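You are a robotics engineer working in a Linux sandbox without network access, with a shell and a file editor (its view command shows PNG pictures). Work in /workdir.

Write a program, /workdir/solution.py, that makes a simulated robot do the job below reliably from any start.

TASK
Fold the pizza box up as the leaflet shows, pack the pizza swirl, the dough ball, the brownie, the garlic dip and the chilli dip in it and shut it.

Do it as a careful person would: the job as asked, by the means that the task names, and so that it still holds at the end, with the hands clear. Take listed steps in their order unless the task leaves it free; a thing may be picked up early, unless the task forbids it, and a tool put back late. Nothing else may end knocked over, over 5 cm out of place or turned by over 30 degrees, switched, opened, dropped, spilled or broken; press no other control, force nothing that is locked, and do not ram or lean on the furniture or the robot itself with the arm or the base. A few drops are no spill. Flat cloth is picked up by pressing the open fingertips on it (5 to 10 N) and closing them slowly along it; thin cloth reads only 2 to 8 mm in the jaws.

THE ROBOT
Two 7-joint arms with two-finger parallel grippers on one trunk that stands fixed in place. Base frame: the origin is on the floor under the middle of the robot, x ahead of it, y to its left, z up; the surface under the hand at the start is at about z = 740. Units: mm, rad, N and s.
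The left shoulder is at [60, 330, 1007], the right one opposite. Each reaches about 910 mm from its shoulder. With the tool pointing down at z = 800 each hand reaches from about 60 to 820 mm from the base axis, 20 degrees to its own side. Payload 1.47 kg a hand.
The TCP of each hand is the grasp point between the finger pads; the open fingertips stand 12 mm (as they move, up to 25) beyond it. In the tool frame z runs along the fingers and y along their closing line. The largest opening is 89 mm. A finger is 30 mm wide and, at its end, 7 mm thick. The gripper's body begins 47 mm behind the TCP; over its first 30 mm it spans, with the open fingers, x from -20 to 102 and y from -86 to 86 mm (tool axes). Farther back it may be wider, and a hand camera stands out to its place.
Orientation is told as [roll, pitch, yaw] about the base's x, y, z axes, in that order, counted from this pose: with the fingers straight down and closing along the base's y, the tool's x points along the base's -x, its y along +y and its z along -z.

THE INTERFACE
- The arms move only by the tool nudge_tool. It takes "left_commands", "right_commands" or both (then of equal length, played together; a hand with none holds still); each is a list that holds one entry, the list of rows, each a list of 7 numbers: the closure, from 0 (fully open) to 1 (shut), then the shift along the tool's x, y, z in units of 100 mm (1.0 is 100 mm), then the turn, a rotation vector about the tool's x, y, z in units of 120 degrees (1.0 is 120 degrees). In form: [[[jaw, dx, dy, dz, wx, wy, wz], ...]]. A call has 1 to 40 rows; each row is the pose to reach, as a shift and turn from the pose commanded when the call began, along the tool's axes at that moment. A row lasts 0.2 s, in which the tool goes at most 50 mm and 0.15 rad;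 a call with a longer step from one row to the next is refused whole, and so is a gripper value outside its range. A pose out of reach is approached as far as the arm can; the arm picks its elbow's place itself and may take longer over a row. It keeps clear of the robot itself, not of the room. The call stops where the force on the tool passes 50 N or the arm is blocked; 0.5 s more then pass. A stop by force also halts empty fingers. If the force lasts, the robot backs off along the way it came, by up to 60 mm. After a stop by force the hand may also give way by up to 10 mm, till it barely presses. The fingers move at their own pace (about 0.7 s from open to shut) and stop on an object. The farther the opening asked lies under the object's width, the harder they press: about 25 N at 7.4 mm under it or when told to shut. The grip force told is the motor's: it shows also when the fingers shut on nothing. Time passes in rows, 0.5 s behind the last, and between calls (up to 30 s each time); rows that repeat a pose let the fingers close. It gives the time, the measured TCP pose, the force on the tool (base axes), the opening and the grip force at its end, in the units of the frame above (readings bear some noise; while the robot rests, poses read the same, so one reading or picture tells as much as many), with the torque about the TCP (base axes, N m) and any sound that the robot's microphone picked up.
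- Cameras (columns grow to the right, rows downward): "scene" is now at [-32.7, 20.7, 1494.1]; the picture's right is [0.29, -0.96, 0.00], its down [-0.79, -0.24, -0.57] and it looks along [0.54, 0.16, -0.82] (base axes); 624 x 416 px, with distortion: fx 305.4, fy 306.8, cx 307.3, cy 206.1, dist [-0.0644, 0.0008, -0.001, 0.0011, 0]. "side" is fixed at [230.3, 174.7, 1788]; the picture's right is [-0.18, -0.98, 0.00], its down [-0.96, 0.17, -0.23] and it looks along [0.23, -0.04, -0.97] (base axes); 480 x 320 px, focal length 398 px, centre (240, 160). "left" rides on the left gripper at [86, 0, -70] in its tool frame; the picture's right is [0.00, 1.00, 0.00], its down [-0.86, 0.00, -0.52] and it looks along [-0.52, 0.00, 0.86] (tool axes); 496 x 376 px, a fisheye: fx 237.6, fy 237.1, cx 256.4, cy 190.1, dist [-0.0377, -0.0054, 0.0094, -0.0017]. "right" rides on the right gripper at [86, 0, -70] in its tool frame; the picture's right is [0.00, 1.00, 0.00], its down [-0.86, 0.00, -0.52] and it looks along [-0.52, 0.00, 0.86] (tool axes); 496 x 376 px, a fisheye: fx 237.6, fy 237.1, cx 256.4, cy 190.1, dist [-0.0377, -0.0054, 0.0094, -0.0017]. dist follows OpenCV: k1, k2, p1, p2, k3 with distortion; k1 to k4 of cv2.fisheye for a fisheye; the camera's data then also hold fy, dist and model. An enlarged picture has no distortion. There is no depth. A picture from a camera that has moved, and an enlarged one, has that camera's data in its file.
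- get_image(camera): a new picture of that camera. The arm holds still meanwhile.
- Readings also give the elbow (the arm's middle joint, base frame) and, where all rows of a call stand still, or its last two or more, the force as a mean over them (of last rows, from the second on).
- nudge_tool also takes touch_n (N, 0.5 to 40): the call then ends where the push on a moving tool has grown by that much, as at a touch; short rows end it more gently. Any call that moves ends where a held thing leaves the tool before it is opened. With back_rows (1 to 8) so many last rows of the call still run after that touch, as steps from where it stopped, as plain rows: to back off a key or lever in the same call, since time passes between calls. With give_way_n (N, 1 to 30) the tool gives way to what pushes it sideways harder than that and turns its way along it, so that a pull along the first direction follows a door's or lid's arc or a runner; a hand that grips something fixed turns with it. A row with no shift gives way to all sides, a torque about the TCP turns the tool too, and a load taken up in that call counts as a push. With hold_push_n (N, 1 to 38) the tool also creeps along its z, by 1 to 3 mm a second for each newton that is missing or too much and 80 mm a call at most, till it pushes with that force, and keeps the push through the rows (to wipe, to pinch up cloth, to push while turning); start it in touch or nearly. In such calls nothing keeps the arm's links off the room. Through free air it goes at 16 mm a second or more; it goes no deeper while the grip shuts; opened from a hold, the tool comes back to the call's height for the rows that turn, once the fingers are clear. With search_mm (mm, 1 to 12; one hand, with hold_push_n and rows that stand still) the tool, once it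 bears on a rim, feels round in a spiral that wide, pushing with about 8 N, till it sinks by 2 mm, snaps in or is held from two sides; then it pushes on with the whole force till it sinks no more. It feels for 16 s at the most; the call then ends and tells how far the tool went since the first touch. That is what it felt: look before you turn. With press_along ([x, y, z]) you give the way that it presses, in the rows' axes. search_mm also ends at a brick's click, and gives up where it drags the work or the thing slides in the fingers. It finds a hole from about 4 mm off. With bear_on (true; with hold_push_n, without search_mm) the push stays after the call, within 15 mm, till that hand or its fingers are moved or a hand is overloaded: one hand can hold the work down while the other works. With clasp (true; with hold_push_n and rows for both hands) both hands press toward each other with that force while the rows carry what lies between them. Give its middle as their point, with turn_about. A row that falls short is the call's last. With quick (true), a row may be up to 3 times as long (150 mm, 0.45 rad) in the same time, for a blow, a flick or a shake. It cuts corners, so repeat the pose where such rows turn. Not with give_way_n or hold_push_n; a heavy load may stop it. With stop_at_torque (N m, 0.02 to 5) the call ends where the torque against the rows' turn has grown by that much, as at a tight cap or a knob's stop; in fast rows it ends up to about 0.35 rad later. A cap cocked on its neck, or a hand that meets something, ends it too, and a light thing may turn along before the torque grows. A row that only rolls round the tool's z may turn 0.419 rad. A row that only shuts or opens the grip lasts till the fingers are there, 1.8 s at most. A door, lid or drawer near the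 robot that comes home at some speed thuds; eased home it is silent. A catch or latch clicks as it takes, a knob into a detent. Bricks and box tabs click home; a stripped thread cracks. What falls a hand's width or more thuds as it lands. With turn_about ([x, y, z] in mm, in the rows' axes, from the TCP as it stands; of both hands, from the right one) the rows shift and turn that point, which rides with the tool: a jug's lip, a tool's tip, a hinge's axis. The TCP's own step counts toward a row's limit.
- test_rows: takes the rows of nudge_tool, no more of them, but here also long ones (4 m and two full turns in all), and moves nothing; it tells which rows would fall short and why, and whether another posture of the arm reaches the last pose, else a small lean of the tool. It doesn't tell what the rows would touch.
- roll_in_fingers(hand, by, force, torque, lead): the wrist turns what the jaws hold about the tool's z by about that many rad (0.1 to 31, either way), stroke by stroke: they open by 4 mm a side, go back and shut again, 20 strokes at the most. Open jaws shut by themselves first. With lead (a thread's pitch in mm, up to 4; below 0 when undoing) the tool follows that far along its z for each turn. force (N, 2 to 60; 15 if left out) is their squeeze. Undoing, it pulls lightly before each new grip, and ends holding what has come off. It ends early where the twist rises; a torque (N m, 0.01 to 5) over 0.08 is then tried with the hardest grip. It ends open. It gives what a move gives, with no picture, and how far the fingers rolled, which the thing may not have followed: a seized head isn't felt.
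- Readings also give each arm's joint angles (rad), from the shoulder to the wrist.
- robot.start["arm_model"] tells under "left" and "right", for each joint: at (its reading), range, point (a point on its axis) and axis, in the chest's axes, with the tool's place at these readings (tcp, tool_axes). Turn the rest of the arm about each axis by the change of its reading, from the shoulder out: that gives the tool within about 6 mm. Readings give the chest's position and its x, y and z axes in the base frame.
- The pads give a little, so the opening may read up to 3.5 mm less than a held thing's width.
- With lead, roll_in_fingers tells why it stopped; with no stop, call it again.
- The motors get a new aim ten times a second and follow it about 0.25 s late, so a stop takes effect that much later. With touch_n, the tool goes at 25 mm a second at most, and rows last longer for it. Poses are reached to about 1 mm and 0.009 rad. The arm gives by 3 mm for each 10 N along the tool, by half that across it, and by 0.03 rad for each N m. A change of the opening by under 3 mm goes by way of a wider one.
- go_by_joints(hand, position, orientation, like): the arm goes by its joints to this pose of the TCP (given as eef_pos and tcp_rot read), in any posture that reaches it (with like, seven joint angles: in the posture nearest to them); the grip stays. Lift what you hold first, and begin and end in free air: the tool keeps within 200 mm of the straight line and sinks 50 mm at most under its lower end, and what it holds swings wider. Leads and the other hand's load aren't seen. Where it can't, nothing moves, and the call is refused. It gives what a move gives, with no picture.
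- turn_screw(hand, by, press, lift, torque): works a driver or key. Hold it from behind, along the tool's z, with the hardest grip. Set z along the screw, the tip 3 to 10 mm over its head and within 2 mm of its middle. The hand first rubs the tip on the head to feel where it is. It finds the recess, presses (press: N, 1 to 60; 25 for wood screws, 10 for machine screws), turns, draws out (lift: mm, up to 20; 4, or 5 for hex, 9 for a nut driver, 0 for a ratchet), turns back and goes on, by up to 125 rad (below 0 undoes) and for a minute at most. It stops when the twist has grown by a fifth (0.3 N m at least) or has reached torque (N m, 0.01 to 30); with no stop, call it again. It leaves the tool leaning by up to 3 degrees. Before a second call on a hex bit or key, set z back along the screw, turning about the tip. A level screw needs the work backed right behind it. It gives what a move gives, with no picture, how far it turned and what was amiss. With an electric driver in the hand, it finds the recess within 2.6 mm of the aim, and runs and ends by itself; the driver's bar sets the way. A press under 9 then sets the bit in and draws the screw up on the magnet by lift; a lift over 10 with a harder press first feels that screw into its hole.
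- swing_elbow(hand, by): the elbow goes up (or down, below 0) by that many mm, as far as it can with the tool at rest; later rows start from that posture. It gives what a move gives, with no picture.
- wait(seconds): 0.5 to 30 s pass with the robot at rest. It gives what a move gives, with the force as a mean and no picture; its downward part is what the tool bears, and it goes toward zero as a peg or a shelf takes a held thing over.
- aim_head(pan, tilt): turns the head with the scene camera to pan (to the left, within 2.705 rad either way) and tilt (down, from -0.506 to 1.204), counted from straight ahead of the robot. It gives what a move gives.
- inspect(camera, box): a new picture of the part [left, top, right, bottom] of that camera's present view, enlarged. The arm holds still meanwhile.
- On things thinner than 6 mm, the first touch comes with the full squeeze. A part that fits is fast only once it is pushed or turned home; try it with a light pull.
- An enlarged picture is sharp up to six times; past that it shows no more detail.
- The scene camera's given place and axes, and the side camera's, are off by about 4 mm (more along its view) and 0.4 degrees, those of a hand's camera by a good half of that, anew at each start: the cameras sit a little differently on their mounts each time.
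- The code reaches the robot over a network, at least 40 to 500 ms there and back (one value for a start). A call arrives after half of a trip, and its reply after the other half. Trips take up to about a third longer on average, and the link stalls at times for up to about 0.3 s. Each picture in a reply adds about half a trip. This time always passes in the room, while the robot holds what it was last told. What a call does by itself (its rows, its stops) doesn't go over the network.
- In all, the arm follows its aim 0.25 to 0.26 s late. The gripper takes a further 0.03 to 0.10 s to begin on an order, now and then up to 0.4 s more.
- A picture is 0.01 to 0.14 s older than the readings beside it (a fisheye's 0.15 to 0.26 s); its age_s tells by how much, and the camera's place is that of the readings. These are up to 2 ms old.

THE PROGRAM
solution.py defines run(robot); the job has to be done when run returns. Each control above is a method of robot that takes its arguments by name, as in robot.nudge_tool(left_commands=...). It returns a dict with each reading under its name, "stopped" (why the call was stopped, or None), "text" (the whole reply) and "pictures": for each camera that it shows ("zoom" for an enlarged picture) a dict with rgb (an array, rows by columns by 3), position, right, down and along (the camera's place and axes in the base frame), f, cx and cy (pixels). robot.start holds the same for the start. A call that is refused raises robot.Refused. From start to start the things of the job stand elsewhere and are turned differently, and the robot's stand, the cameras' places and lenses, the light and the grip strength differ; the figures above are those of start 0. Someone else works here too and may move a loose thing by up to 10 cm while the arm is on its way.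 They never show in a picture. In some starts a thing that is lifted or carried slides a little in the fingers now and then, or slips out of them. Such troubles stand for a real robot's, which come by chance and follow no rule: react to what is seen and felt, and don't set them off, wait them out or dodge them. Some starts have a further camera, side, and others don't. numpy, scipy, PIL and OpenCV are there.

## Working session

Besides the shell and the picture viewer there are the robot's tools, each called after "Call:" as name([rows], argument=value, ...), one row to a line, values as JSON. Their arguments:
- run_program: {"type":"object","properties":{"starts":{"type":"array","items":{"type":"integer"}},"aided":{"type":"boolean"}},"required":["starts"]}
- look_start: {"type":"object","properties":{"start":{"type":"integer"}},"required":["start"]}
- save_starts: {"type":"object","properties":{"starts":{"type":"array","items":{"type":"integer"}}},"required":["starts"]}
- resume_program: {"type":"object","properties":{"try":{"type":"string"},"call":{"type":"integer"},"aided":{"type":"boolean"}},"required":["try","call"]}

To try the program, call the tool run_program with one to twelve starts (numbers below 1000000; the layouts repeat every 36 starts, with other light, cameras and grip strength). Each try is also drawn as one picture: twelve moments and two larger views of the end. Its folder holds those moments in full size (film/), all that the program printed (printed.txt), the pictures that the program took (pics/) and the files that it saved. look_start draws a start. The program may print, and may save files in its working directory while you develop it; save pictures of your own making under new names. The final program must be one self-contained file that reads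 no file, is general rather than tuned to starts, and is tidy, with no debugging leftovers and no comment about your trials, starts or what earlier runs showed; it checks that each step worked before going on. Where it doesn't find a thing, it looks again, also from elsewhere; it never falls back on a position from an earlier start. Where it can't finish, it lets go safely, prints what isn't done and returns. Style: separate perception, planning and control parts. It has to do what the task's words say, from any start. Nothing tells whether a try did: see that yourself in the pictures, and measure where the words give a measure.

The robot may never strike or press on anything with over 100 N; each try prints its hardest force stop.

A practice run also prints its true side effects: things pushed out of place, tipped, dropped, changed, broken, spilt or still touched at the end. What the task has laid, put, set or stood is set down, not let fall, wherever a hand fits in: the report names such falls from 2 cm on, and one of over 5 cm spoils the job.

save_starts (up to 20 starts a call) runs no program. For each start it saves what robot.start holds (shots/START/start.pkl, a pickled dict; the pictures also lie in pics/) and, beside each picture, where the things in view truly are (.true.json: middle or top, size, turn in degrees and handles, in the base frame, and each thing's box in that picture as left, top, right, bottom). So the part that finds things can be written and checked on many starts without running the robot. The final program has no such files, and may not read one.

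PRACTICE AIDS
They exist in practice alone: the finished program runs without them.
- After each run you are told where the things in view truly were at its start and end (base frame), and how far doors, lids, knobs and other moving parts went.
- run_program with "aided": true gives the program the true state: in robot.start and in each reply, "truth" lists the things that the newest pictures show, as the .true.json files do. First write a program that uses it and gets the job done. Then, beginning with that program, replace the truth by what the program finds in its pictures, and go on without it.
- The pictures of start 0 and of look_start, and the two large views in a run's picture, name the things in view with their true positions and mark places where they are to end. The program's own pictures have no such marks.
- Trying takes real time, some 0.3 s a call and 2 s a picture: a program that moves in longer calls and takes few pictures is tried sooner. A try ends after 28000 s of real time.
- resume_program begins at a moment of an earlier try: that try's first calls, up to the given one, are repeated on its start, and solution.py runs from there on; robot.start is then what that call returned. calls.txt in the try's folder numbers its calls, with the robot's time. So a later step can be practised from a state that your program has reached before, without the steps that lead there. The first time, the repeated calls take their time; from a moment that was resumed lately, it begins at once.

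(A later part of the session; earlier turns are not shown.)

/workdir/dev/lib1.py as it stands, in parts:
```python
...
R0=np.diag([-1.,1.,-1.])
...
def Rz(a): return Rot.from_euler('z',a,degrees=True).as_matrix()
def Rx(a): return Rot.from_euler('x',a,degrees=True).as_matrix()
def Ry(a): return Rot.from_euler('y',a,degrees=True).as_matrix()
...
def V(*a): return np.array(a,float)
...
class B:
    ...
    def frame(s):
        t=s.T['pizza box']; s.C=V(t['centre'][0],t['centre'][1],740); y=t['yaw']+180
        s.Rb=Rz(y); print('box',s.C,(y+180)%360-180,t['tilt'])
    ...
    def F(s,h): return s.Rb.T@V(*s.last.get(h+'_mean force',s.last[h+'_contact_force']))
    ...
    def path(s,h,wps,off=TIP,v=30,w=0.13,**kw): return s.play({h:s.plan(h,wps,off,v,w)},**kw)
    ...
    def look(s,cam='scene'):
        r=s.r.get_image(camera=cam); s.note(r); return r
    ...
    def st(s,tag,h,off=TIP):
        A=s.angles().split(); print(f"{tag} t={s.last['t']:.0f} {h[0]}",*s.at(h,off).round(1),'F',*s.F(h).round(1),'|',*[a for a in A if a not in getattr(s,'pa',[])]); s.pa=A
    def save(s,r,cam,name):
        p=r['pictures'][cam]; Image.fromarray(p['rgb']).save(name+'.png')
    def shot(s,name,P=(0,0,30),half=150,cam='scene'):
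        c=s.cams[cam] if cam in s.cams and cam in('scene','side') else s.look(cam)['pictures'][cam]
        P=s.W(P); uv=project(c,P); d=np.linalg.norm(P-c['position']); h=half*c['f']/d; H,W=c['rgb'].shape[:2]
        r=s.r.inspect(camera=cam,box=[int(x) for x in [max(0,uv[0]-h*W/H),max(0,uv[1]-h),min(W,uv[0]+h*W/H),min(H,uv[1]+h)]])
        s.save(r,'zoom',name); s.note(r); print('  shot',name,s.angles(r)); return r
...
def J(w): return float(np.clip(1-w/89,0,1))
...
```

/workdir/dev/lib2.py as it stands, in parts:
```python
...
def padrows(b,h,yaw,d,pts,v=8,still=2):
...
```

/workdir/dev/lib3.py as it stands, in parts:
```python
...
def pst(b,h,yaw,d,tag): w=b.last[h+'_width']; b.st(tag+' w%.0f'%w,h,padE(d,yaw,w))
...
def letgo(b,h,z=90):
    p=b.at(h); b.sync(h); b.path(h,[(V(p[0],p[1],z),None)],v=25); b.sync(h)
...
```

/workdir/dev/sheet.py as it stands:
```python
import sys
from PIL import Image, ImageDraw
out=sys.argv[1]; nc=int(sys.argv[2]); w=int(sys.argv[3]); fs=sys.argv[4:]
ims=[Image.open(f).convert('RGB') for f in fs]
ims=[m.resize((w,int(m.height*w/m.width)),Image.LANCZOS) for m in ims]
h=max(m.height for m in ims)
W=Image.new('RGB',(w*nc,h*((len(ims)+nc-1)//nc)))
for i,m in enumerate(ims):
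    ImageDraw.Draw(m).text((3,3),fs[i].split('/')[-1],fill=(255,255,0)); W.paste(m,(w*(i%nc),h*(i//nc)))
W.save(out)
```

Call:
resume_program(try="032_start2", call=79, aided=true)

```text
start 2: the program ran to its end; ended at 245 s after 37 calls; force stops 0; side effects: pizza box is still touched; pizza box front is still touched; pizza box inner is still touched; picture: runs/034_start2/film.png
truly, at the start (base frame, mm): pizza box middle [477.0, 122.0, 741.0], turned -178.0 degrees; pizza swirl middle [456.0, 439.0, 761.0], turned 77.0 degrees; pizza box inside top [477.0, 121.0, 743.0], turned -178.0 degrees; dough ball middle [549.0, 418.0, 764.0], turned 117.0 degrees; brownie middle [642.0, 397.0, 760.0], turned 85.0 degrees; garlic dip middle [519.0, 504.0, 762.0], turned -103.0 degrees; chilli dip middle [613.0, 483.0, 762.0], turned -83.0 degrees; pizza box back wall middle [481.0, -1.0, 741.0], turned to -0.0 degrees (shut 90.0, open 0.0); pizza box right back ear middle [363.0, -4.0, 741.0], turned to 0.0 degrees (shut 90.0, open 0.0); pizza box lid middle [484.0, -119.0, 741.0], turned to 0.0 degrees (shut 90.0, open 0.0); pizza box left back ear middle [599.0, 3.0, 741.0], turned to 0.0 degrees (shut 90.0, open 0.0); pizza box right side middle [359.0, 119.0, 741.0], turned to 0.0 degrees (shut 90.0, open 0.0); pizza box right lid wing middle [377.0, -126.0, 741.0], turned to 0.0 degrees (shut 90.0, open 0.0); pizza box left side middle [595.0, 126.0, 741.0], turned to 0.0 degrees (shut 90.0, open 0.0); pizza box left lid wing middle [592.0, -119.0, 741.0], turned to 0.0 degrees (shut 90.0, open 0.0); white serving board middle [558.0, 457.0, 745.0], turned -103.0 degrees
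truly, at the end (base frame, mm): pizza box middle [461.0, 115.0, 741.0], turned -178.0 degrees; pizza swirl middle [461.0, 441.0, 761.0], turned 74.0 degrees; pizza box inside top [461.0, 113.0, 743.0], turned -178.0 degrees; dough ball middle [549.0, 418.0, 764.0], turned 117.0 degrees; brownie middle [642.0, 397.0, 760.0], turned 85.0 degrees; garlic dip middle [519.0, 504.0, 762.0], turned -103.0 degrees; chilli dip middle [613.0, 483.0, 762.0], turned -83.0 degrees; pizza box inner wall middle [458.0, 205.0, 772.0], turned to 119.6 degrees (shut 90.0, open 0.0); pizza box front wall middle [458.0, 212.0, 768.0], turned to 90.5 degrees (shut 90.0, open 0.0); pizza box wall top middle [458.0, 208.0, 796.0], turned to 59.9 degrees (shut 90.0, open 0.0); pizza box left front ear middle [521.0, 211.0, 769.0], turned to 90.0 degrees (shut 90.0, open 0.0); pizza box right front ear middle [395.0, 206.0, 769.0], turned to 90.0 degrees (shut 90.0, open 0.0); pizza box right back ear middle [401.0, 18.0, 769.0], turned to 85.7 degrees (shut 90.0, open 0.0); pizza box right side middle [368.0, 112.0, 768.0], turned to 87.9 degrees (shut 90.0, open 0.0); pizza box back wall middle [465.0, -8.0, 741.0], turned to 0.1 degrees (shut 90.0, open 0.0); pizza box left back ear middle [527.0, 24.0, 769.0], turned to 89.9 degrees (shut 90.0, open 0.0)
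truly, parts that move: pizza box back wall turns from 90 (shut) to 0 (open) degrees: -0 at the start, -0 to 0.1 on the way, 0.1 at the end; pizza box right back ear turns from 90 (shut) to 0 (open) degrees: 0 at the start, 0 to 85.8 on the way, 85.7 at the end; pizza box lid turns from 90 (shut) to 0 (open) degrees: 0 at the start, 0 to 0 on the way, 0 at the end; pizza box left back ear turns from 90 (shut) to 0 (open) degrees: 0 at the start, 0 to 90 on the way, 89.9 at the end; pizza box right side turns from 90 (shut) to 0 (open) degrees: 0 at the start, 0 to 87.9 on the way, 87.9 at the end; pizza box right lid wing turns from 90 (shut) to 0 (open) degrees: 0 at the start, 0 to 0 on the way, 0 at the end; pizza box left side turns from 90 (shut) to 0 (open) degrees: 0 at the start, 0 to 85.5 on the way, 85.5 at the end; pizza box left lid wing turns from 90 (shut) to 0 (open) degrees: 0 at the start, 0 to 0 on the way, 0 at the end
box [461. 117. 740.] 2.0 0
touch t=194 l 0.1 206.4 0.7 F 1.8 7.2 0.8 | Lbe=90 Ls=86 Rbe=86 Rfe=86 Rs=83 @461,117,741 y2 t0
edge t=195 l -0.1 205.4 1.0 F 0.5 9.0 -0.3 | @461,116,741
a57 t=203 l 0.5 179.4 46.4 F -0.7 8.0 5.8 | Lfe=91 f2=24 f3=33 @461,115,741
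free w40 t=207 l 0.0 218.8 34.0 F 0.1 0.2 0.2 | Ls=86 f2=9 f3=13
under w40 t=210 l -0.4 189.9 7.7 F 0.1 -0.3 -0.1 |
f1 w40 t=215 l 0.0 80.2 86.4 F 0.9 0.8 2.2 | Lfe=91 Rfe=89 f1=85 f2=18 f3=22
rest w46 t=220 l 0.0 215.2 46.3 F -0.1 0.3 0.0 | Ls=86 Rfe=86 f1=41 f2=10 f3=14
up w46 t=224 l 9.9 118.1 54.8 F -0.0 1.0 0.2 | Lfe=91 Rfe=88 f1=82 f2=13 f3=16
roll w43 t=226 l 10.2 97.5 49.0 F 0.4 1.6 1.9 | Rfe=92 f1=90 f2=18 f3=23
  shot s1_0 Lbe=90 Lfe=91 Rbe=86 Rfe=92 Rs=83 f1=90 f2=18 f3=23 @461,115,741 y2 t0
roll w46 t=228 l 10.4 97.6 46.3 F 0.1 1.9 2.8 | Lfe=95 Rfe=93 f1=91 f2=24 f3=30
roll w46 t=229 l 9.8 97.6 44.9 F -0.5 1.4 3.7 | Lfe=96 Rfe=94 f2=33 f3=32
roll w46 t=230 l 10.1 97.3 42.6 F 0.2 1.7 3.6 | Lfe=100 Rfe=96 f2=46
roll w46 t=232 l 10.1 97.1 40.4 F 0.1 1.6 4.8 | Lfe=102 Rfe=98 f2=56 f3=35
  shot s1_4 Lbe=90 Lfe=102 Rbe=86 Rfe=98 Rs=84 f1=91 f2=56 f3=35 @461,115,741 y2 t0
roll w44 t=233 l 10.3 97.1 37.9 F -0.4 0.4 6.1 | Lfe=98 Rfe=96 Rs=84 f2=50 f3=58
roll w42 t=234 l 10.6 96.7 35.0 F -1.4 -0.5 5.7 | Lfe=95 Rfe=94 Rs=85 f3=70
roll w37 t=236 l 10.9 96.6 30.9 F -1.2 -0.5 8.2 | Lfe=93 Rfe=93 f2=49 f3=86
roll w27 t=237 l 11.3 96.4 26.6 F -2.5 2.3 9.4 | Lfe=91 Rfe=91 Rs=86 f1=90 f3=100
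  shot s1_8 Lbe=90 Lfe=91 Rbe=86 Rfe=91 Rs=86 f1=90 f2=49 f3=100 @461,115,741 y2 t0
roll w20 t=239 l 11.4 96.3 21.9 F -0.9 0.6 10.5 | Lfe=90 Rfe=90 Rs=87 f1=89 f2=54 f3=108
  !! stopped stopped in row 4 (left hand): the held thing left the tool; the commanded pose is now the measured one
roll w9 t=240 l 10.9 96.2 16.1 F 1.2 -1.7 5.0 | Rs=88 f1=90 f2=59 f3=121
  shot s1_10 Lbe=90 Lfe=90 Rbe=86 Rfe=90 Rs=88 f1=90 f2=59 f3=121 @461,115,741 y2 t0
shut w9 t=242 l 10.7 96.1 16.0 F 0.6 -2.6 4.8 |
  shot s2 Lbe=90 Lfe=90 Rbe=86 Rfe=90 Rs=88 f1=90 f2=59 f3=121 @461,115,741 y2 t0
drag w9 t=244 l 10.7 96.2 15.9 F -2.4 -1.8 12.0 | f3=120
drag w9 t=245 l 10.8 96.2 15.8 F -6.4 0.0 21.4 | f2=60
  shot s3 Lbe=90 Lfe=90 Rbe=86 Rfe=90 Rs=88 f1=90 f2=60 f3=120 @461,115,741 y2 t0
```

```bash
cd /workdir && python dev/sheet.py /tmp/a.png 3 520 runs/034_start2/s1_0.png runs/034_start2/s1_4.png runs/034_start2/s1_8.png runs/034_start2/s1_10.png runs/034_start2/s3.png runs/034_start2/film/$(ls runs/034_start2/film | tail -1); tail -8 runs/034_start2/calls.txt
```

```text
109 238.7 s nudge_tool
110 240.0 s nudge_tool
111 240.1 s inspect
112 242.2 s nudge_tool
113 242.2 s inspect
114 243.8 s nudge_tool
115 245.1 s nudge_tool
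116 245.2 s inspect
```

View /tmp/a.png

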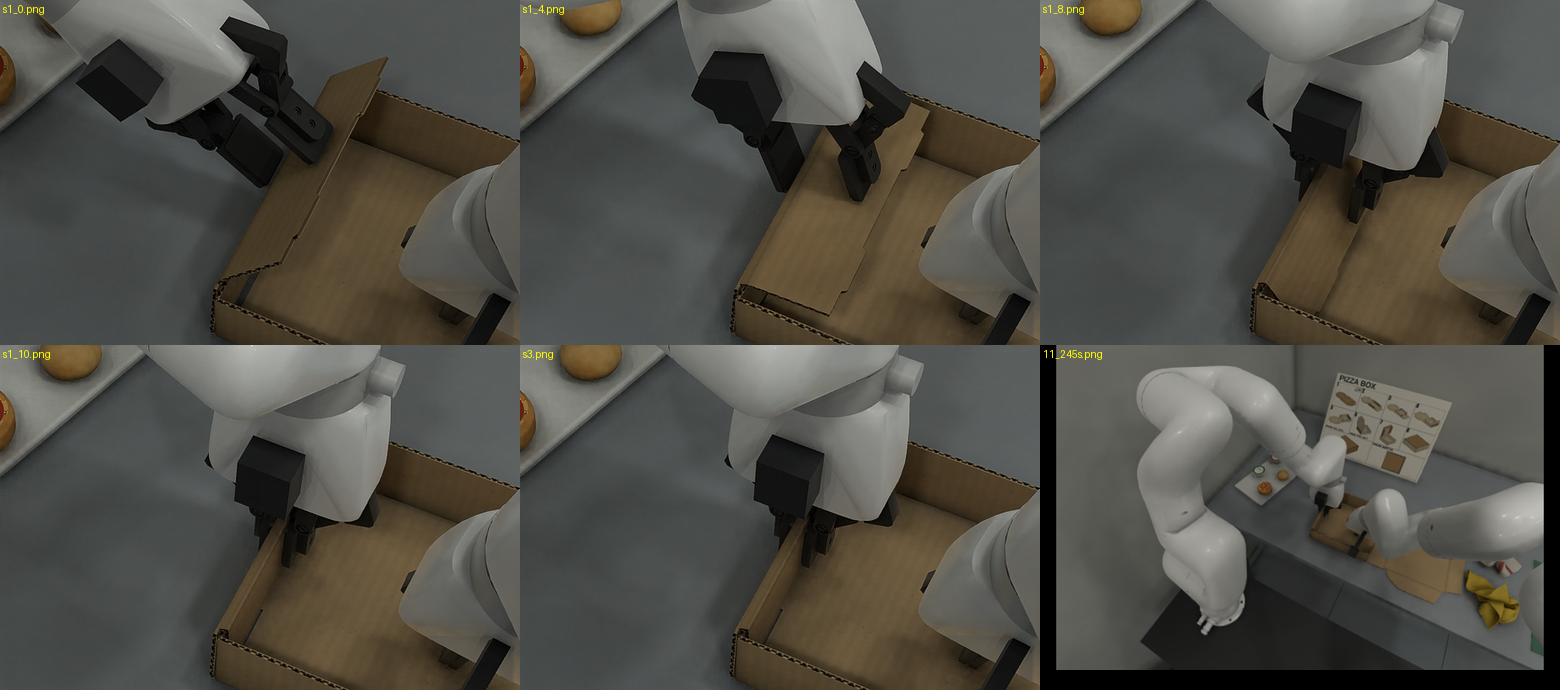

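```bash
cd /workdir && cat > dev/e8.py <<'EOF'
def run(robot):
    global START; START=robot.start
    b=B(robot); b.look(); b.frame(); h='right'
    letgo(b,h,85); b.st('up',h)
    R=Rx(15)@Ry(-22)@R0
    b.path(h,[((-58,20,85),R,1),((-58,93,75),R,1)],v=20); b.st('over',h); print(b.F('left')); b.shot('s1',(0,100,60),150)
    for z in (68,64,61,58,55,52,49,46,43):
        r=b.path(h,[((-58,93,z),R)]*2,v=2); b.st('press',h); print('   ',b.F('left'),[l for l in r['text'].split('\n') if 'click' in l])
        if 'click' in r['text'] or b.F(h)[2]>40: break
    b.shot('s2',(0,100,60),150)
    b.path(h,[((-58,93,75),R),((-58,0,85),R)],v=15); b.st('off',h)
    padrows(b,'left',-180,V(0,1,0),[((10,108,20),30,0),((10,108,90),30,0)],v=15); b.st('open','left'); b.shot('s3',(0,100,30),110); b.last=b.r.wait(seconds=10); b.shot('s4',(0,100,30),110,'side')
EOF
cat dev/lib1.py dev/lib2.py dev/lib3.py dev/e8.py > solution.py
```

```text
(no output)
```

Call:
resume_program(try="034_start2", call=112, aided=true)

```text
start 2: the program ran to its end; ended at 274 s after 20 calls; force stops 0; side effects: pizza box front is still touched; pizza box inner is still touched; picture: runs/035_start2/film.png
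truly, at the start (base frame, mm): pizza box middle [477.0, 122.0, 741.0], turned -178.0 degrees; pizza swirl middle [456.0, 439.0, 761.0], turned 77.0 degrees; pizza box inside top [477.0, 121.0, 743.0], turned -178.0 degrees; dough ball middle [549.0, 418.0, 764.0], turned 117.0 degrees; brownie middle [642.0, 397.0, 760.0], turned 85.0 degrees; garlic dip middle [519.0, 504.0, 762.0], turned -103.0 degrees; chilli dip middle [613.0, 483.0, 762.0], turned -83.0 degrees; pizza box back wall middle [481.0, -1.0, 741.0], turned to -0.0 degrees (shut 90.0, open 0.0); pizza box right back ear middle [363.0, -4.0, 741.0], turned to 0.0 degrees (shut 90.0, open 0.0); pizza box lid middle [484.0, -119.0, 741.0], turned to 0.0 degrees (shut 90.0, open 0.0); pizza box left back ear middle [599.0, 3.0, 741.0], turned to 0.0 degrees (shut 90.0, open 0.0); pizza box right side middle [359.0, 119.0, 741.0], turned to 0.0 degrees (shut 90.0, open 0.0); pizza box right lid wing middle [377.0, -126.0, 741.0], turned to 0.0 degrees (shut 90.0, open 0.0); pizza box left side middle [595.0, 126.0, 741.0], turned to 0.0 degrees (shut 90.0, open 0.0); pizza box left lid wing middle [592.0, -119.0, 741.0], turned to 0.0 degrees (shut 90.0, open 0.0); white serving board middle [558.0, 457.0, 745.0], turned -103.0 degrees
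truly, at the end (base frame, mm): pizza box middle [460.0, 132.0, 791.0], turned -178.0 degrees; pizza swirl middle [462.0, 441.0, 761.0], turned 75.0 degrees; pizza box inside top [460.0, 130.0, 793.0], turned -178.0 degrees; dough ball middle [549.0, 418.0, 764.0], turned 117.0 degrees; brownie middle [642.0, 397.0, 760.0], turned 85.0 degrees; garlic dip middle [519.0, 504.0, 762.0], turned -103.0 degrees; chilli dip middle [613.0, 483.0, 762.0], turned -83.0 degrees; pizza box inner wall middle [457.0, 204.0, 841.0], turned to 100.7 degrees (shut 90.0, open 0.0); pizza box wall top middle [456.0, 217.0, 864.0], turned to 47.3 degrees (shut 90.0, open 0.0); pizza box front wall middle [456.0, 223.0, 835.0], turned to 87.6 degrees (shut 90.0, open 0.0); pizza box right side middle [368.0, 123.0, 818.0], turned to 88.0 degrees (shut 90.0, open 0.0); pizza box left front ear middle [519.0, 222.0, 836.0], turned to 89.4 degrees (shut 90.0, open 0.0); pizza box right front ear middle [393.0, 216.0, 836.0], turned to 89.4 degrees (shut 90.0, open 0.0); pizza box right back ear middle [401.0, 31.0, 801.0], turned to 85.5 degrees (shut 90.0, open 0.0); pizza box left side middle [552.0, 131.0, 818.0], turned to 88.0 degrees (shut 90.0, open 0.0); pizza box back wall middle [465.0, 11.0, 770.0], turned to 2.0 degrees (shut 90.0, open 0.0)
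truly, parts that move: pizza box back wall turns from 90 (shut) to 0 (open) degrees: -0 at the start, -1.1 to 2 on the way, 2 at the end; pizza box right back ear turns from 90 (shut) to 0 (open) degrees: 0 at the start, 0 to 85.8 on the way, 85.5 at the end; pizza box lid turns from 90 (shut) to 0 (open) degrees: 0 at the start, 0 to 0 on the way, 0 at the end; pizza box left back ear turns from 90 (shut) to 0 (open) degrees: 0 at the start, 0 to 90 on the way, 89.9 at the end; pizza box right side turns from 90 (shut) to 0 (open) degrees: 0 at the start, 0 to 88 on the way, 88 at the end; pizza box right lid wing turns from 90 (shut) to 0 (open) degrees: 0 at the start, 0 to 0 on the way, 0 at the end; pizza box left side turns from 90 (shut) to 0 (open) degrees: 0 at the start, 0 to 88 on the way, 88 at the end; pizza box left lid wing turns from 90 (shut) to 0 (open) degrees: 0 at the start, 0 to 0 on the way, 0 at the end
box [461. 115. 740.] 2.0 0
  !! off by right 20.5 []
up t=244 r -11.1 -35.7 65.5 F -0.1 -0.1 -0.2 | Lbe=90 Lfe=90 Rbe=86 Rfe=90 Rs=88 f1=90 f2=60 f3=119 k1=-1 @461,115,743 y2 t1
over t=247 r -57.4 94.0 74.7 F 0.6 0.4 0.4 | Ls=88 @461,116,743
[-0.5 -0.8 11.8]
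  shot s1 Lbe=90 Lfe=90 Ls=88 Rbe=86 Rfe=90 Rs=88 f1=90 f2=60 f3=119 @461,116,743 y2 t1
press t=248 r -57.7 93.3 69.0 F 0.5 0.2 0.0 |
    [-0.7 -0.8 10.3] []
press t=250 r -57.7 93.8 64.6 F -0.6 0.2 0.2 |
    [-1.3 -0.3  8. ] []
press t=251 r -57.5 94.2 64.2 F 0.1 -0.7 4.1 |
    [ 0.4 -0.2  9. ] []
press t=252 r -57.1 94.5 63.9 F -1.6 -1.3 6.7 | f2=61
    [-0.8 -0.2 10.1] []
press t=253 r -57.1 95.0 63.7 F -1.2 -2.2 10.3 |
    [-1.1  1.3  9.7] []
press t=254 r -57.3 95.6 63.6 F -3.5 -4.7 14.5 | f3=118 @461,116,744
    [0.5 1.6 9.8] []
press t=255 r -57.1 96.2 63.3 F -4.6 -5.2 18.4 | f2=62 t2
    [0.3 2.5 9.6] []
press t=256 r -56.9 96.6 63.2 F -4.4 -5.5 21.8 | @461,117,744
    [0.3 1.6 9.8] []
press t=258 r -56.8 97.4 63.1 F -4.7 -7.2 26.8 | @461,117,745
    [0.7 2.8 9.3] []
  shot s2 Lbe=90 Lfe=90 Ls=88 Rbe=86 Rfe=90 Rs=88 f1=90 f2=62 f3=118 @461,117,745 y2 t2
off t=260 r -57.9 0.1 85.5 F 1.3 0.3 -0.6 | k1=-1 @461,116,743 t1
open t=263 l 9.7 96.0 85.1 F -0.2 -0.2 -0.5 | Lfe=89 Rfe=89 f1=88 f2=47 f3=101 k1=2 @460,132,792 t10
  shot s3 Lfe=89 Ls=88 Rbe=86 Rfe=89 Rs=88 f1=88 f2=47 f3=101 k1=2 @460,132,792 y2 t10
  shot s4 Lfe=89 Ls=88 Rbe=86 Rfe=89 Rs=88 f1=88 f2=47 f3=101 k1=2 @460,132,791 y2 t11
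```

```bash
cd /workdir && cat > dev/e8.py <<'EOF'
def run(robot):
    global START; START=robot.start
    b=B(robot); b.look(); b.frame(); h='right'
    padrows(b,'left',-180,V(0,1,0),[((10,99,17),11,0)],still=6); pst(b,'left',-180,V(0,1,0),'light')
    letgo(b,h,85); b.st('up',h)
    R=Rx(0)@Ry(-22)@R0
    b.path(h,[((-58,20,85),R,1),((-58,92,75),R,1)],v=20); b.st('over',h); print(b.F('left')); b.shot('s1',(0,100,60),150)
    for z in (65,61,58,55,52,49,46,43,40,37):
        r=b.path(h,[((-58,92-(63-z)*.35,z),R)]*2,v=2); b.st('press',h); print('   ',b.F('left'),[l for l in r['text'].split('\n') if 'click' in l])
        if 'click' in r['text'] or b.F(h)[2]>40: break
    b.shot('s2',(0,100,60),150)
    b.path(h,[((-58,93,75),R),((-58,0,85),R)],v=15); b.st('off',h)
    padrows(b,'left',-180,V(0,1,0),[((10,108,20),30,0)],v=15); b.st('open','left'); b.shot('s3',(0,100,30),110); b.last=b.r.wait(seconds=10); b.shot('s4',(0,100,30),110,'side')
EOF
cat dev/lib1.py dev/lib2.py dev/lib3.py dev/e8.py > solution.py
```

```text
(no output)
```

Call:
resume_program(try="034_start2", call=112, aided=true)

```text
start 2: the program ran to its end; ended at 278 s after 22 calls; force stops 0; side effects: pizza box front is still touched; pizza box inner is still touched; picture: runs/036_start2/film.png
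truly, at the start (base frame, mm): pizza box middle [477.0, 122.0, 741.0], turned -178.0 degrees; pizza swirl middle [456.0, 439.0, 761.0], turned 77.0 degrees; pizza box inside top [477.0, 121.0, 743.0], turned -178.0 degrees; dough ball middle [549.0, 418.0, 764.0], turned 117.0 degrees; brownie middle [642.0, 397.0, 760.0], turned 85.0 degrees; garlic dip middle [519.0, 504.0, 762.0], turned -103.0 degrees; chilli dip middle [613.0, 483.0, 762.0], turned -83.0 degrees; pizza box back wall middle [481.0, -1.0, 741.0], turned to -0.0 degrees (shut 90.0, open 0.0); pizza box right back ear middle [363.0, -4.0, 741.0], turned to 0.0 degrees (shut 90.0, open 0.0); pizza box lid middle [484.0, -119.0, 741.0], turned to 0.0 degrees (shut 90.0, open 0.0); pizza box left back ear middle [599.0, 3.0, 741.0], turned to 0.0 degrees (shut 90.0, open 0.0); pizza box right side middle [359.0, 119.0, 741.0], turned to 0.0 degrees (shut 90.0, open 0.0); pizza box right lid wing middle [377.0, -126.0, 741.0], turned to 0.0 degrees (shut 90.0, open 0.0); pizza box left side middle [595.0, 126.0, 741.0], turned to 0.0 degrees (shut 90.0, open 0.0); pizza box left lid wing middle [592.0, -119.0, 741.0], turned to 0.0 degrees (shut 90.0, open 0.0); white serving board middle [558.0, 457.0, 745.0], turned -103.0 degrees
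truly, at the end (base frame, mm): pizza box middle [456.0, 128.0, 742.0], turned 179.0 degrees; pizza swirl middle [462.0, 441.0, 761.0], turned 75.0 degrees; pizza box inside top [456.0, 126.0, 743.0], turned 179.0 degrees; dough ball middle [549.0, 418.0, 764.0], turned 117.0 degrees; brownie middle [642.0, 397.0, 760.0], turned 85.0 degrees; garlic dip middle [519.0, 504.0, 762.0], turned -103.0 degrees; chilli dip middle [613.0, 483.0, 762.0], turned -83.0 degrees; pizza box inner wall middle [457.0, 209.0, 777.0], turned to 106.4 degrees (shut 90.0, open 0.0); pizza box front wall middle [458.0, 225.0, 769.0], turned to 88.5 degrees (shut 90.0, open 0.0); pizza box wall top middle [457.0, 223.0, 798.0], turned to 48.5 degrees (shut 90.0, open 0.0); pizza box left front ear middle [521.0, 220.0, 770.0], turned to 89.5 degrees (shut 90.0, open 0.0); pizza box right side middle [364.0, 129.0, 769.0], turned to 87.9 degrees (shut 90.0, open 0.0); pizza box left side middle [549.0, 126.0, 769.0], turned to 87.9 degrees (shut 90.0, open 0.0); pizza box right back ear middle [392.0, 33.0, 769.0], turned to 85.5 degrees (shut 90.0, open 0.0); pizza box left back ear middle [518.0, 33.0, 769.0], turned to 89.7 degrees (shut 90.0, open 0.0); pizza box back wall middle [455.0, 4.0, 742.0], turned to 0.3 degrees (shut 90.0, open 0.0)
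truly, parts that move: pizza box back wall turns from 90 (shut) to 0 (open) degrees: -0 at the start, -1.5 to 0.3 on the way, 0.3 at the end; pizza box right back ear turns from 90 (shut) to 0 (open) degrees: 0 at the start, 0 to 85.7 on the way, 85.5 at the end; pizza box lid turns from 90 (shut) to 0 (open) degrees: 0 at the start, 0 to 0 on the way, 0 at the end; pizza box left back ear turns from 90 (shut) to 0 (open) degrees: 0 at the start, 0 to 89.9 on the way, 89.7 at the end; pizza box right side turns from 90 (shut) to 0 (open) degrees: 0 at the start, 0 to 87.9 on the way, 87.9 at the end; pizza box right lid wing turns from 90 (shut) to 0 (open) degrees: 0 at the start, 0 to 0 on the way, 0 at the end; pizza box left side turns from 90 (shut) to 0 (open) degrees: 0 at the start, 0 to 88 on the way, 87.9 at the end; pizza box left lid wing turns from 90 (shut) to 0 (open) degrees: 0 at the start, 0 to 0 on the way, 0 at the end
arm can: row 2 (row 2: the arm would meet the other arm; short by 4.0 mm and 0.0 rad)']
press t=251 r -58.5 61.1 79.2 F -0.0 -0.2 -0.1 |
    [0.4 0.7 0.3] []
  !! off by right 36.1 ['right hand out of reach, approached as far as the arm can: row 2 (row 2: the arm would meet the other arm; short by 4.0 mm and 0.0 rad)']
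press t=252 r -58.5 61.1 79.2 F 0.0 0.3 -0.3 | f2=59
    [ 0.8  0.9 -0.2] []
  !! off by right 37.2 ['right hand out of reach, approached as far as the arm can: row 2 (row 2: the arm would meet the other arm; short by 4.0 mm and 0.0 rad)']
press t=253 r -58.5 61.1 79.2 F 0.3 0.1 0.1 |
    [ 0.1 -0.5 -0.3] []
  !! off by right 34.0 ['right hand out of reach, approached as far as the arm can: row 4 (row 4: the arm would meet the other arm; short by 4.0 mm and 0.0 rad)']
press t=255 r -58.4 64.2 76.3 F -0.4 -0.7 0.3 | @461,118,742
    [ 0.1 -0.4 -0.7] []
  !! off by right 35.7 ['right hand out of reach, approached as far as the arm can: row 2 (row 2: the arm would meet the other arm; short by 4.0 mm and 0.0 rad)']
press t=256 r -58.3 64.1 76.4 F -0.0 -0.2 0.5 | f2=60 @461,118,741
    [-0.5  0.1 -0.4] []
  !! off by right 37.4 ['right hand out of reach, approached as far as the arm can: row 2 (row 2: the arm would meet the other arm; short by 4.0 mm and 0.0 rad)']
press t=257 r -58.4 64.1 76.4 F -0.5 0.3 -0.6 |
    [-0.2 -0.3 -0.1] []
  !! off by right 39.3 ['right hand out of reach, approached as far as the arm can: row 2 (row 2: the arm would meet the other arm; short by 4.0 mm and 0.0 rad)']
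press t=258 r -58.4 64.1 76.4 F 0.6 0.4 -0.4 |
    [-0.3 -0.9 -0.7] []
  !! off by right 35.6 ['right hand out of reach, approached as far as the arm can: row 5 (row 5: the arm would meet the other arm; short by 4.0 mm and 0.0 rad)']
press t=260 r -58.2 66.6 71.2 F 0.2 -0.2 -0.3 |
    [ 0.1 -0.1  0.4] []
press t=264 r -57.9 81.0 37.0 F 0.1 -2.6 2.3 | f3=119 @460,119,742 y1 t1
    [-0.3  2.2 -0.1] []
  shot s2 Lbe=90 Lfe=90 Ls=88 Rbe=86 Rs=88 f1=90 f2=60 f3=119 k1=-1 @460,119,742 y1 t1
  !! off by right 91.9 ['right hand out of reach, approached as far as the arm can: row 2 (row 2: the arm would meet the other arm; short by 11.0 mm and 0.0 rad)']
off t=266 r -58.0 84.7 49.7 F -0.5 -3.1 -1.5 | k1=-2 @456,120,744 y-1
open t=267 l 9.2 96.2 15.1 F -0.4 -0.0 -0.2 | f1=88 f2=48 f3=106 @456,128,742 t0
  shot s3 Lbe=90 Lfe=90 Ls=88 Rbe=86 Rs=88 f1=88 f2=48 f3=106 @456,128,742 y-1 t0
  shot s4 Lbe=90 Lfe=90 Ls=88 Rbe=86 Rs=88 f1=88 f2=48 f3=106 @456,128,742 y-1 t0
```

```bash
cd /workdir && cat > dev/e8.py <<'EOF'
def run(robot):
    global START; START=robot.start
    b=B(robot); b.look(); b.frame(); h='left'
    padrows(b,'left',-180,V(0,1,0),[((10,99,17),11,0)],still=6); pst(b,'left',-180,V(0,1,0),'light')
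    R=lambda a:Ry(-a)@Rz(-180)@R0
    b.path(h,[((10+a*.4,93.3,17+a*.35),R(a)) for a in (12,24,36,48)],v=10); b.st('tilt',h); b.shot('s1',(0,100,60),130); r=b.look('right'); b.save(r,'right','s1r')
    for z in (30,27,24,21,18,15,12,9,6,3):
        r=b.path(h,[((29,93.3,z),None)]*2,v=2); b.st('press',h); print('   ',b.F('right'),[l for l in r['text'].split('\n') if 'click' in l])
        if 'click' in r['text'] or b.F(h)[2]>36: break
    b.shot('s2',(0,100,60),130)
    b.path(h,[((29,93.3,32),None,J(30))]*4,v=15); b.st('open','left'); b.shot('s3',(0,100,30),110); b.last=b.r.wait(seconds=10); b.shot('s4',(0,100,30),110,'side')
EOF
cat dev/lib1.py dev/lib2.py dev/lib3.py dev/e8.py > solution.py
```

```text
(no output)
```

Call:
resume_program(try="034_start2", call=112, aided=true)

```text
start 2: the program ran to its end; ended at 270 s after 19 calls; force stops 0; side effects: pizza box is still touched; pizza box roll is still touched; pizza box inner is still touched; picture: runs/037_start2/film.png
truly, at the start (base frame, mm): pizza box middle [477.0, 122.0, 741.0], turned -178.0 degrees; pizza swirl middle [456.0, 439.0, 761.0], turned 77.0 degrees; pizza box inside top [477.0, 121.0, 743.0], turned -178.0 degrees; dough ball middle [549.0, 418.0, 764.0], turned 117.0 degrees; brownie middle [642.0, 397.0, 760.0], turned 85.0 degrees; garlic dip middle [519.0, 504.0, 762.0], turned -103.0 degrees; chilli dip middle [613.0, 483.0, 762.0], turned -83.0 degrees; pizza box back wall middle [481.0, -1.0, 741.0], turned to -0.0 degrees (shut 90.0, open 0.0); pizza box right back ear middle [363.0, -4.0, 741.0], turned to 0.0 degrees (shut 90.0, open 0.0); pizza box lid middle [484.0, -119.0, 741.0], turned to 0.0 degrees (shut 90.0, open 0.0); pizza box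 left back ear middle [599.0, 3.0, 741.0], turned to 0.0 degrees (shut 90.0, open 0.0); pizza box right side middle [359.0, 119.0, 741.0], turned to 0.0 degrees (shut 90.0, open 0.0); pizza box right lid wing middle [377.0, -126.0, 741.0], turned to 0.0 degrees (shut 90.0, open 0.0); pizza box left side middle [595.0, 126.0, 741.0], turned to 0.0 degrees (shut 90.0, open 0.0); pizza box left lid wing middle [592.0, -119.0, 741.0], turned to 0.0 degrees (shut 90.0, open 0.0); white serving board middle [558.0, 457.0, 745.0], turned -103.0 degrees
truly, at the end (base frame, mm): pizza box middle [461.0, 116.0, 741.0], turned -178.0 degrees; pizza swirl middle [462.0, 441.0, 761.0], turned 75.0 degrees; pizza box inside top [461.0, 114.0, 743.0], turned -178.0 degrees; dough ball middle [549.0, 418.0, 764.0], turned 117.0 degrees; brownie middle [642.0, 397.0, 760.0], turned 85.0 degrees; garlic dip middle [519.0, 504.0, 762.0], turned -103.0 degrees; chilli dip middle [613.0, 483.0, 762.0], turned -83.0 degrees; pizza box wall top middle [458.0, 210.0, 796.0], turned to 61.8 degrees (shut 90.0, open 0.0); pizza box inner wall middle [459.0, 201.0, 773.0], turned to 104.1 degrees (shut 90.0, open 0.0); pizza box front wall middle [458.0, 213.0, 768.0], turned to 89.0 degrees (shut 90.0, open 0.0); pizza box left front ear middle [521.0, 211.0, 769.0], turned to 89.5 degrees (shut 90.0, open 0.0); pizza box right back ear middle [401.0, 19.0, 769.0], turned to 85.7 degrees (shut 90.0, open 0.0); pizza box right side middle [369.0, 113.0, 768.0], turned to 88.1 degrees (shut 90.0, open 0.0); pizza box back wall middle [465.0, -7.0, 742.0], turned to 0.2 degrees (shut 90.0, open 0.0); pizza box left back ear middle [527.0, 25.0, 769.0], turned to 89.9 degrees (shut 90.0, open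 0.0); pizza box left side middle [553.0, 119.0, 768.0], turned to 88.3 degrees (shut 90.0, open 0.0)
truly, parts that move: pizza box back wall turns from 90 (shut) to 0 (open) degrees: -0 at the start, -0 to 0.2 on the way, 0.2 at the end; pizza box right back ear turns from 90 (shut) to 0 (open) degrees: 0 at the start, 0 to 85.7 on the way, 85.7 at the end; pizza box lid turns from 90 (shut) to 0 (open) degrees: 0 at the start, 0 to 0 on the way, 0 at the end; pizza box left back ear turns from 90 (shut) to 0 (open) degrees: 0 at the start, 0 to 89.9 on the way, 89.9 at the end; pizza box right side turns from 90 (shut) to 0 (open) degrees: 0 at the start, 0 to 88.3 on the way, 88.1 at the end; pizza box right lid wing turns from 90 (shut) to 0 (open) degrees: 0 at the start, 0 to 0 on the way, 0 at the end; pizza box left side turns from 90 (shut) to 0 (open) degrees: 0 at the start, 0 to 88.3 on the way, 88.3 at the end; pizza box left lid wing turns from 90 (shut) to 0 (open) degrees: 0 at the start, 0 to 0 on the way, 0 at the end
box [461. 115. 740.] 2.0 0
light w11 t=245 l 8.8 99.7 12.8 F 0.6 -3.4 2.6 | Lbe=90 Lfe=90 Ls=88 Rbe=86 Rs=88 f1=90 f2=58 f3=120 @461,115,741 y2 t0
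tilt t=248 l 27.2 93.7 28.1 F -2.1 -3.2 0.0 | f2=55 f3=121 @461,116,741
  shot s1 Lbe=90 Lfe=90 Ls=88 Rbe=86 Rs=88 f1=90 f2=55 f3=121 @461,116,741 y2 t0
press t=249 l 27.6 94.0 27.1 F -2.2 -2.9 5.4 | f2=56 f3=120
    [ 2.5 -1.9 25. ] []
press t=250 l 27.5 93.8 25.0 F -3.5 -3.7 9.0 | f2=57
    [ 1.6 -1.  24.6] []
press t=251 l 27.0 93.9 23.5 F -3.7 -2.5 12.1 | f2=58 f3=119
    [ 2.9 -1.4 23.5] []
press t=252 l 27.1 93.6 22.2 F -4.2 -2.7 16.2 | f2=60 f3=118
    [ 3.  -1.1 24.5] []
press t=254 l 27.1 93.2 21.1 F -5.6 -1.1 22.3 | f2=64 f3=113
    [ 2.3 -0.8 24.5] []
press t=255 l 27.1 93.3 20.2 F -7.7 0.6 27.8 | f2=70 f3=107
    [ 2.5 -1.7 23.1] []
press t=256 l 27.1 93.2 19.7 F -9.6 2.1 34.6 |
    [ 3.1 -0.6 22.8] []
press t=257 l 26.8 93.2 19.7 F -10.2 4.4 40.7 |
    [ 3.  -0.6 23.2] []
  shot s2 Lbe=90 Lfe=90 Ls=88 Rbe=86 Rs=88 f1=90 f2=70 f3=107 @461,116,741 y2 t0
open t=259 l 27.6 95.1 26.7 F -1.6 -1.9 0.9 | f1=89 f2=62 f3=104
  shot s3 Lbe=90 Lfe=90 Ls=88 Rbe=86 Rs=88 f1=89 f2=62 f3=104 @461,116,741 y2 t0
  shot s4 Lbe=90 Lfe=90 Ls=88 Rbe=86 Rs=88 f1=89 f2=62 f3=104 @461,116,741 y2 t0
```

```bash
cd /workdir && python dev/sheet.py /tmp/a.png 2 760 runs/037_start2/s1.png runs/037_start2/s2.png runs/037_start2/s3.png runs/037_start2/s4.png
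```

```text
(no output)
```

View /tmp/a.png

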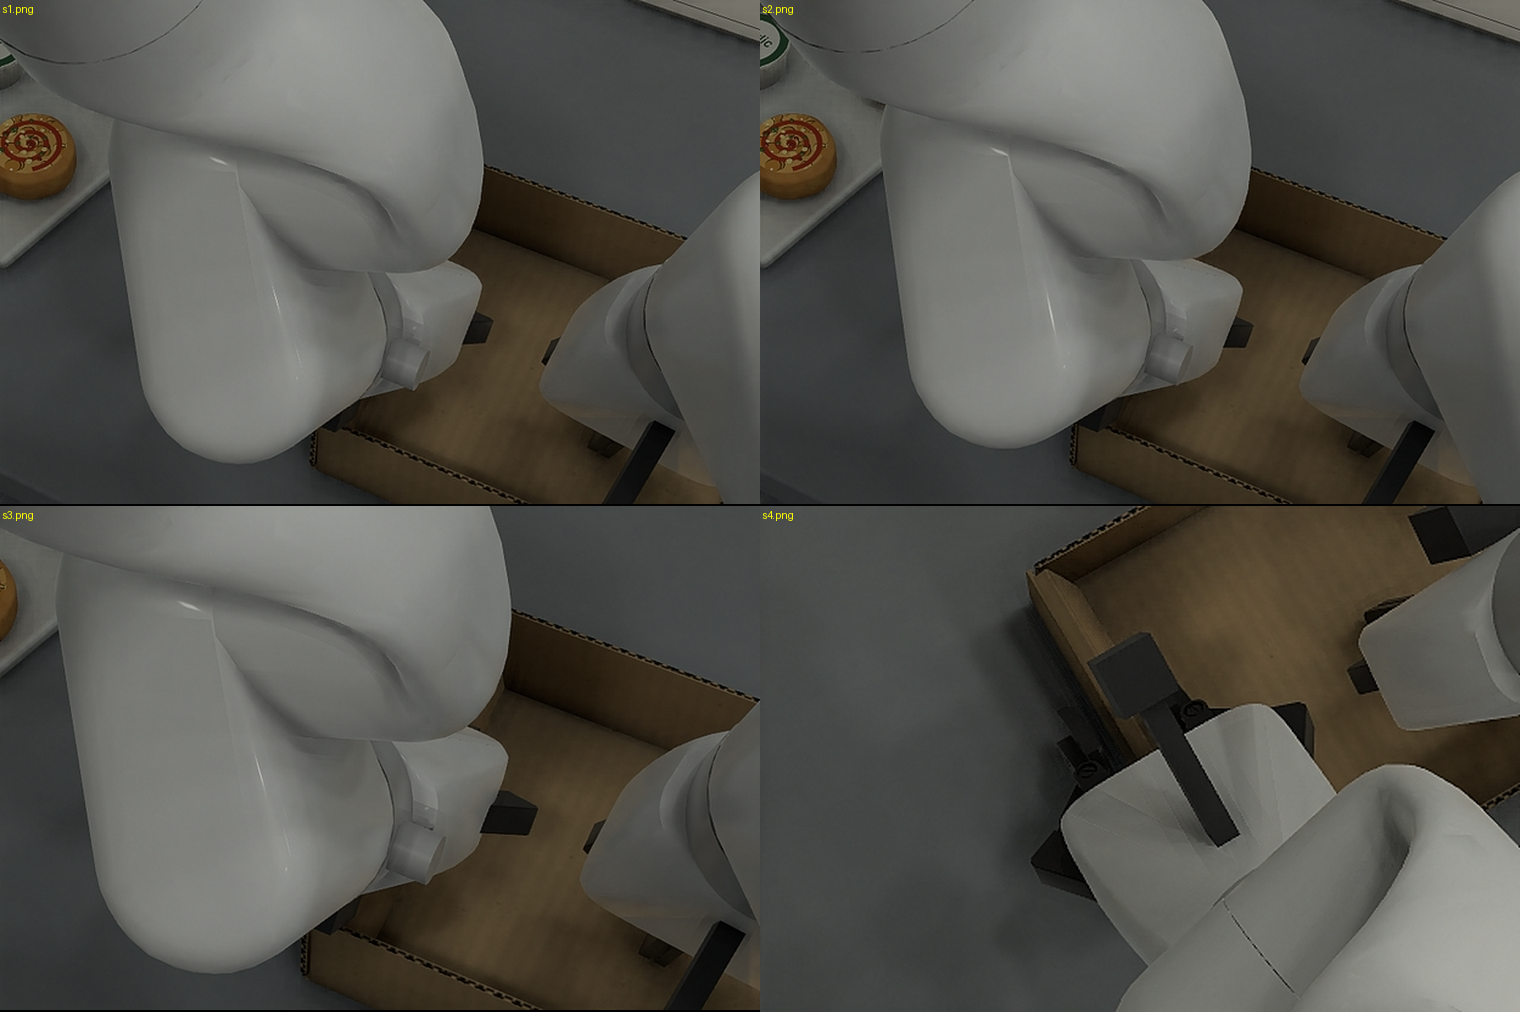

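```bash
cd /workdir && cat > dev/e8.py <<'EOF'
def run(robot):
    global START; START=robot.start
    b=B(robot); b.look(); b.frame(); h='left'
    padrows(b,'left',-180,V(0,1,0),[((10,98.5,19),11,0)],still=6); pst(b,'left',-180,V(0,1,0),'light')
    R=lambda a:Ry(-a)@Rz(-180)@R0
    b.path(h,[((10+a*.4,93.3,19+a*.3),R(a)) for a in (12,24,36,45)],v=10); b.st('tilt',h)
    def step(z,w,n=2):
        r=b.path(h,[((28,93.3,z),None,J(w))]*n,v=2); b.st('press w%.1f'%r['left_width'],h); c=[l for l in r['text'].split('\n') if 'click' in l]
        if c: print(c)
        return c
    for z in (27,22,17,14,11,8,5):
        if step(z,11) or b.F(h)[2]>27: break
    for w in (7.5,4,0):
        if step(z,w,5): break
    else:
        for z in (z-3,z-6,z-9):
            if step(z,0) or b.F(h)[2]>38: break
    b.path(h,[((29,93.3,32),None,J(30))]*4,v=15); b.st('open','left'); b.last=b.r.wait(seconds=5); b.st('open','left')
    b.path(h,[((29,93.3,32),None,J(70))]*4,v=15); b.st('open','left')
    b.path(h,[((0,100,90),R(20),J(70)),((0,200,120),R(0),J(70))],v=15); b.st('off','left')
    b.shot('s3',(0,50,30),140); b.shot('s4',(0,100,30),110,'side')
EOF
cat dev/lib1.py dev/lib2.py dev/lib3.py dev/e8.py > solution.py
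```

```text
(no output)
```

Call:
resume_program(try="034_start2", call=112, aided=true)

```text
start 2: the program ran to its end; ended at 279 s after 20 calls; force stops 0; side effects: pizza box is still touched; picture: runs/038_start2/film.png
truly, at the start (base frame, mm): pizza box middle [477.0, 122.0, 741.0], turned -178.0 degrees; pizza swirl middle [456.0, 439.0, 761.0], turned 77.0 degrees; pizza box inside top [477.0, 121.0, 743.0], turned -178.0 degrees; dough ball middle [549.0, 418.0, 764.0], turned 117.0 degrees; brownie middle [642.0, 397.0, 760.0], turned 85.0 degrees; garlic dip middle [519.0, 504.0, 762.0], turned -103.0 degrees; chilli dip middle [613.0, 483.0, 762.0], turned -83.0 degrees; pizza box back wall middle [481.0, -1.0, 741.0], turned to -0.0 degrees (shut 90.0, open 0.0); pizza box right back ear middle [363.0, -4.0, 741.0], turned to 0.0 degrees (shut 90.0, open 0.0); pizza box lid middle [484.0, -119.0, 741.0], turned to 0.0 degrees (shut 90.0, open 0.0); pizza box left back ear middle [599.0, 3.0, 741.0], turned to 0.0 degrees (shut 90.0, open 0.0); pizza box right side middle [359.0, 119.0, 741.0], turned to 0.0 degrees (shut 90.0, open 0.0); pizza box right lid wing middle [377.0, -126.0, 741.0], turned to 0.0 degrees (shut 90.0, open 0.0); pizza box left side middle [595.0, 126.0, 741.0], turned to 0.0 degrees (shut 90.0, open 0.0); pizza box left lid wing middle [592.0, -119.0, 741.0], turned to 0.0 degrees (shut 90.0, open 0.0); white serving board middle [558.0, 457.0, 745.0], turned -103.0 degrees
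truly, at the end (base frame, mm): pizza box middle [461.0, 116.0, 741.0], turned -178.0 degrees; pizza swirl middle [462.0, 441.0, 761.0], turned 75.0 degrees; pizza box inside top [461.0, 114.0, 743.0], turned -178.0 degrees; dough ball middle [549.0, 418.0, 764.0], turned 117.0 degrees; brownie middle [642.0, 397.0, 760.0], turned 85.0 degrees; garlic dip middle [519.0, 504.0, 762.0], turned -103.0 degrees; chilli dip middle [613.0, 483.0, 762.0], turned -83.0 degrees; pizza box right back ear middle [401.0, 19.0, 768.0], turned to 85.7 degrees (shut 90.0, open 0.0); pizza box right side middle [369.0, 113.0, 768.0], turned to 89.0 degrees (shut 90.0, open 0.0); pizza box back wall middle [465.0, -7.0, 741.0], turned to 0.2 degrees (shut 90.0, open 0.0); pizza box left back ear middle [527.0, 24.0, 768.0], turned to 89.9 degrees (shut 90.0, open 0.0); pizza box left side middle [553.0, 119.0, 768.0], turned to 89.1 degrees (shut 90.0, open 0.0); pizza box inner wall middle [458.0, 205.0, 769.0], turned to 93.0 degrees (shut 90.0, open 0.0); pizza box wall top middle [458.0, 209.0, 795.0], turned to 86.2 degrees (shut 90.0, open 0.0); pizza box front wall middle [458.0, 213.0, 768.0], turned to 89.5 degrees (shut 90.0, open 0.0); pizza box left front ear middle [521.0, 211.0, 768.0], turned to 89.6 degrees (shut 90.0, open 0.0)
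truly, parts that move: pizza box back wall turns from 90 (shut) to 0 (open) degrees: -0 at the start, -0 to 0.2 on the way, 0.2 at the end; pizza box right back ear turns from 90 (shut) to 0 (open) degrees: 0 at the start, 0 to 85.7 on the way, 85.7 at the end; pizza box lid turns from 90 (shut) to 0 (open) degrees: 0 at the start, 0 to 0 on the way, 0 at the end; pizza box left back ear turns from 90 (shut) to 0 (open) degrees: 0 at the start, 0 to 89.9 on the way, 89.9 at the end; pizza box right side turns from 90 (shut) to 0 (open) degrees: 0 at the start, 0 to 89.1 on the way, 89 at the end; pizza box right lid wing turns from 90 (shut) to 0 (open) degrees: 0 at the start, 0 to 0 on the way, 0 at the end; pizza box left side turns from 90 (shut) to 0 (open) degrees: 0 at the start, 0 to 89.1 on the way, 89.1 at the end; pizza box left lid wing turns from 90 (shut) to 0 (open) degrees: 0 at the start, 0 to 0 on the way, 0 at the end
box [461. 115. 740.] 2.0 0
light w11 t=245 l 8.7 99.2 14.8 F 0.1 -3.2 2.0 | Lbe=90 Lfe=90 Ls=88 Rbe=86 Rs=88 f1=90 f2=57 f3=120 @461,115,741 y2 t0
tilt t=248 l 25.0 94.3 26.3 F -1.8 -3.6 -1.5 | f2=56 f3=121 @461,116,741
press w11.4 t=249 l 26.7 94.0 23.6 F -1.4 -2.9 1.3 | f2=57
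press w11.4 t=250 l 26.7 94.2 20.4 F -1.4 -2.6 8.4 | f2=58 f3=120
press w11.2 t=252 l 26.3 93.4 18.1 F -5.3 -1.1 16.0 | f2=69 f3=109
press w11.2 t=253 l 26.3 93.4 17.8 F -6.0 -0.6 23.0 |
press w11.2 t=254 l 26.3 93.2 17.3 F -7.5 1.3 30.4 |
press w11.2 t=256 l 26.4 93.2 17.3 F -7.0 0.6 27.8 |
press w10.7 t=263 l 26.6 93.5 17.3 F -6.9 0.9 27.6 |
press w9.7 t=264 l 26.8 94.0 17.0 F -5.9 1.7 28.0 | f2=71
press w9.7 t=266 l 26.8 93.9 17.0 F -5.2 2.7 37.2 | f2=73 f3=108
press w9.7 t=267 l 27.0 94.1 16.3 F -11.0 3.6 44.8 | Ls=89 Rs=89 f2=81 f3=100
['heard: click, click']
open t=268 l 28.6 96.1 27.2 F 0.0 -0.0 0.3 | f2=86 f3=93
open t=274 l 28.5 96.1 27.2 F -0.0 -0.0 0.0 |
open t=276 l 28.4 96.0 27.4 F -0.1 -0.1 -0.1 |
off t=279 l -0.7 202.8 115.1 F -0.1 -0.1 0.5 |
  shot s3 Lbe=90 Lfe=90 Ls=89 Rbe=86 Rs=89 f1=90 f2=86 f3=93 @461,116,741 y2 t0
  shot s4 Lbe=90 Lfe=90 Ls=89 Rbe=86 Rs=89 f1=90 f2=86 f3=93 @461,116,741 y2 t0
```

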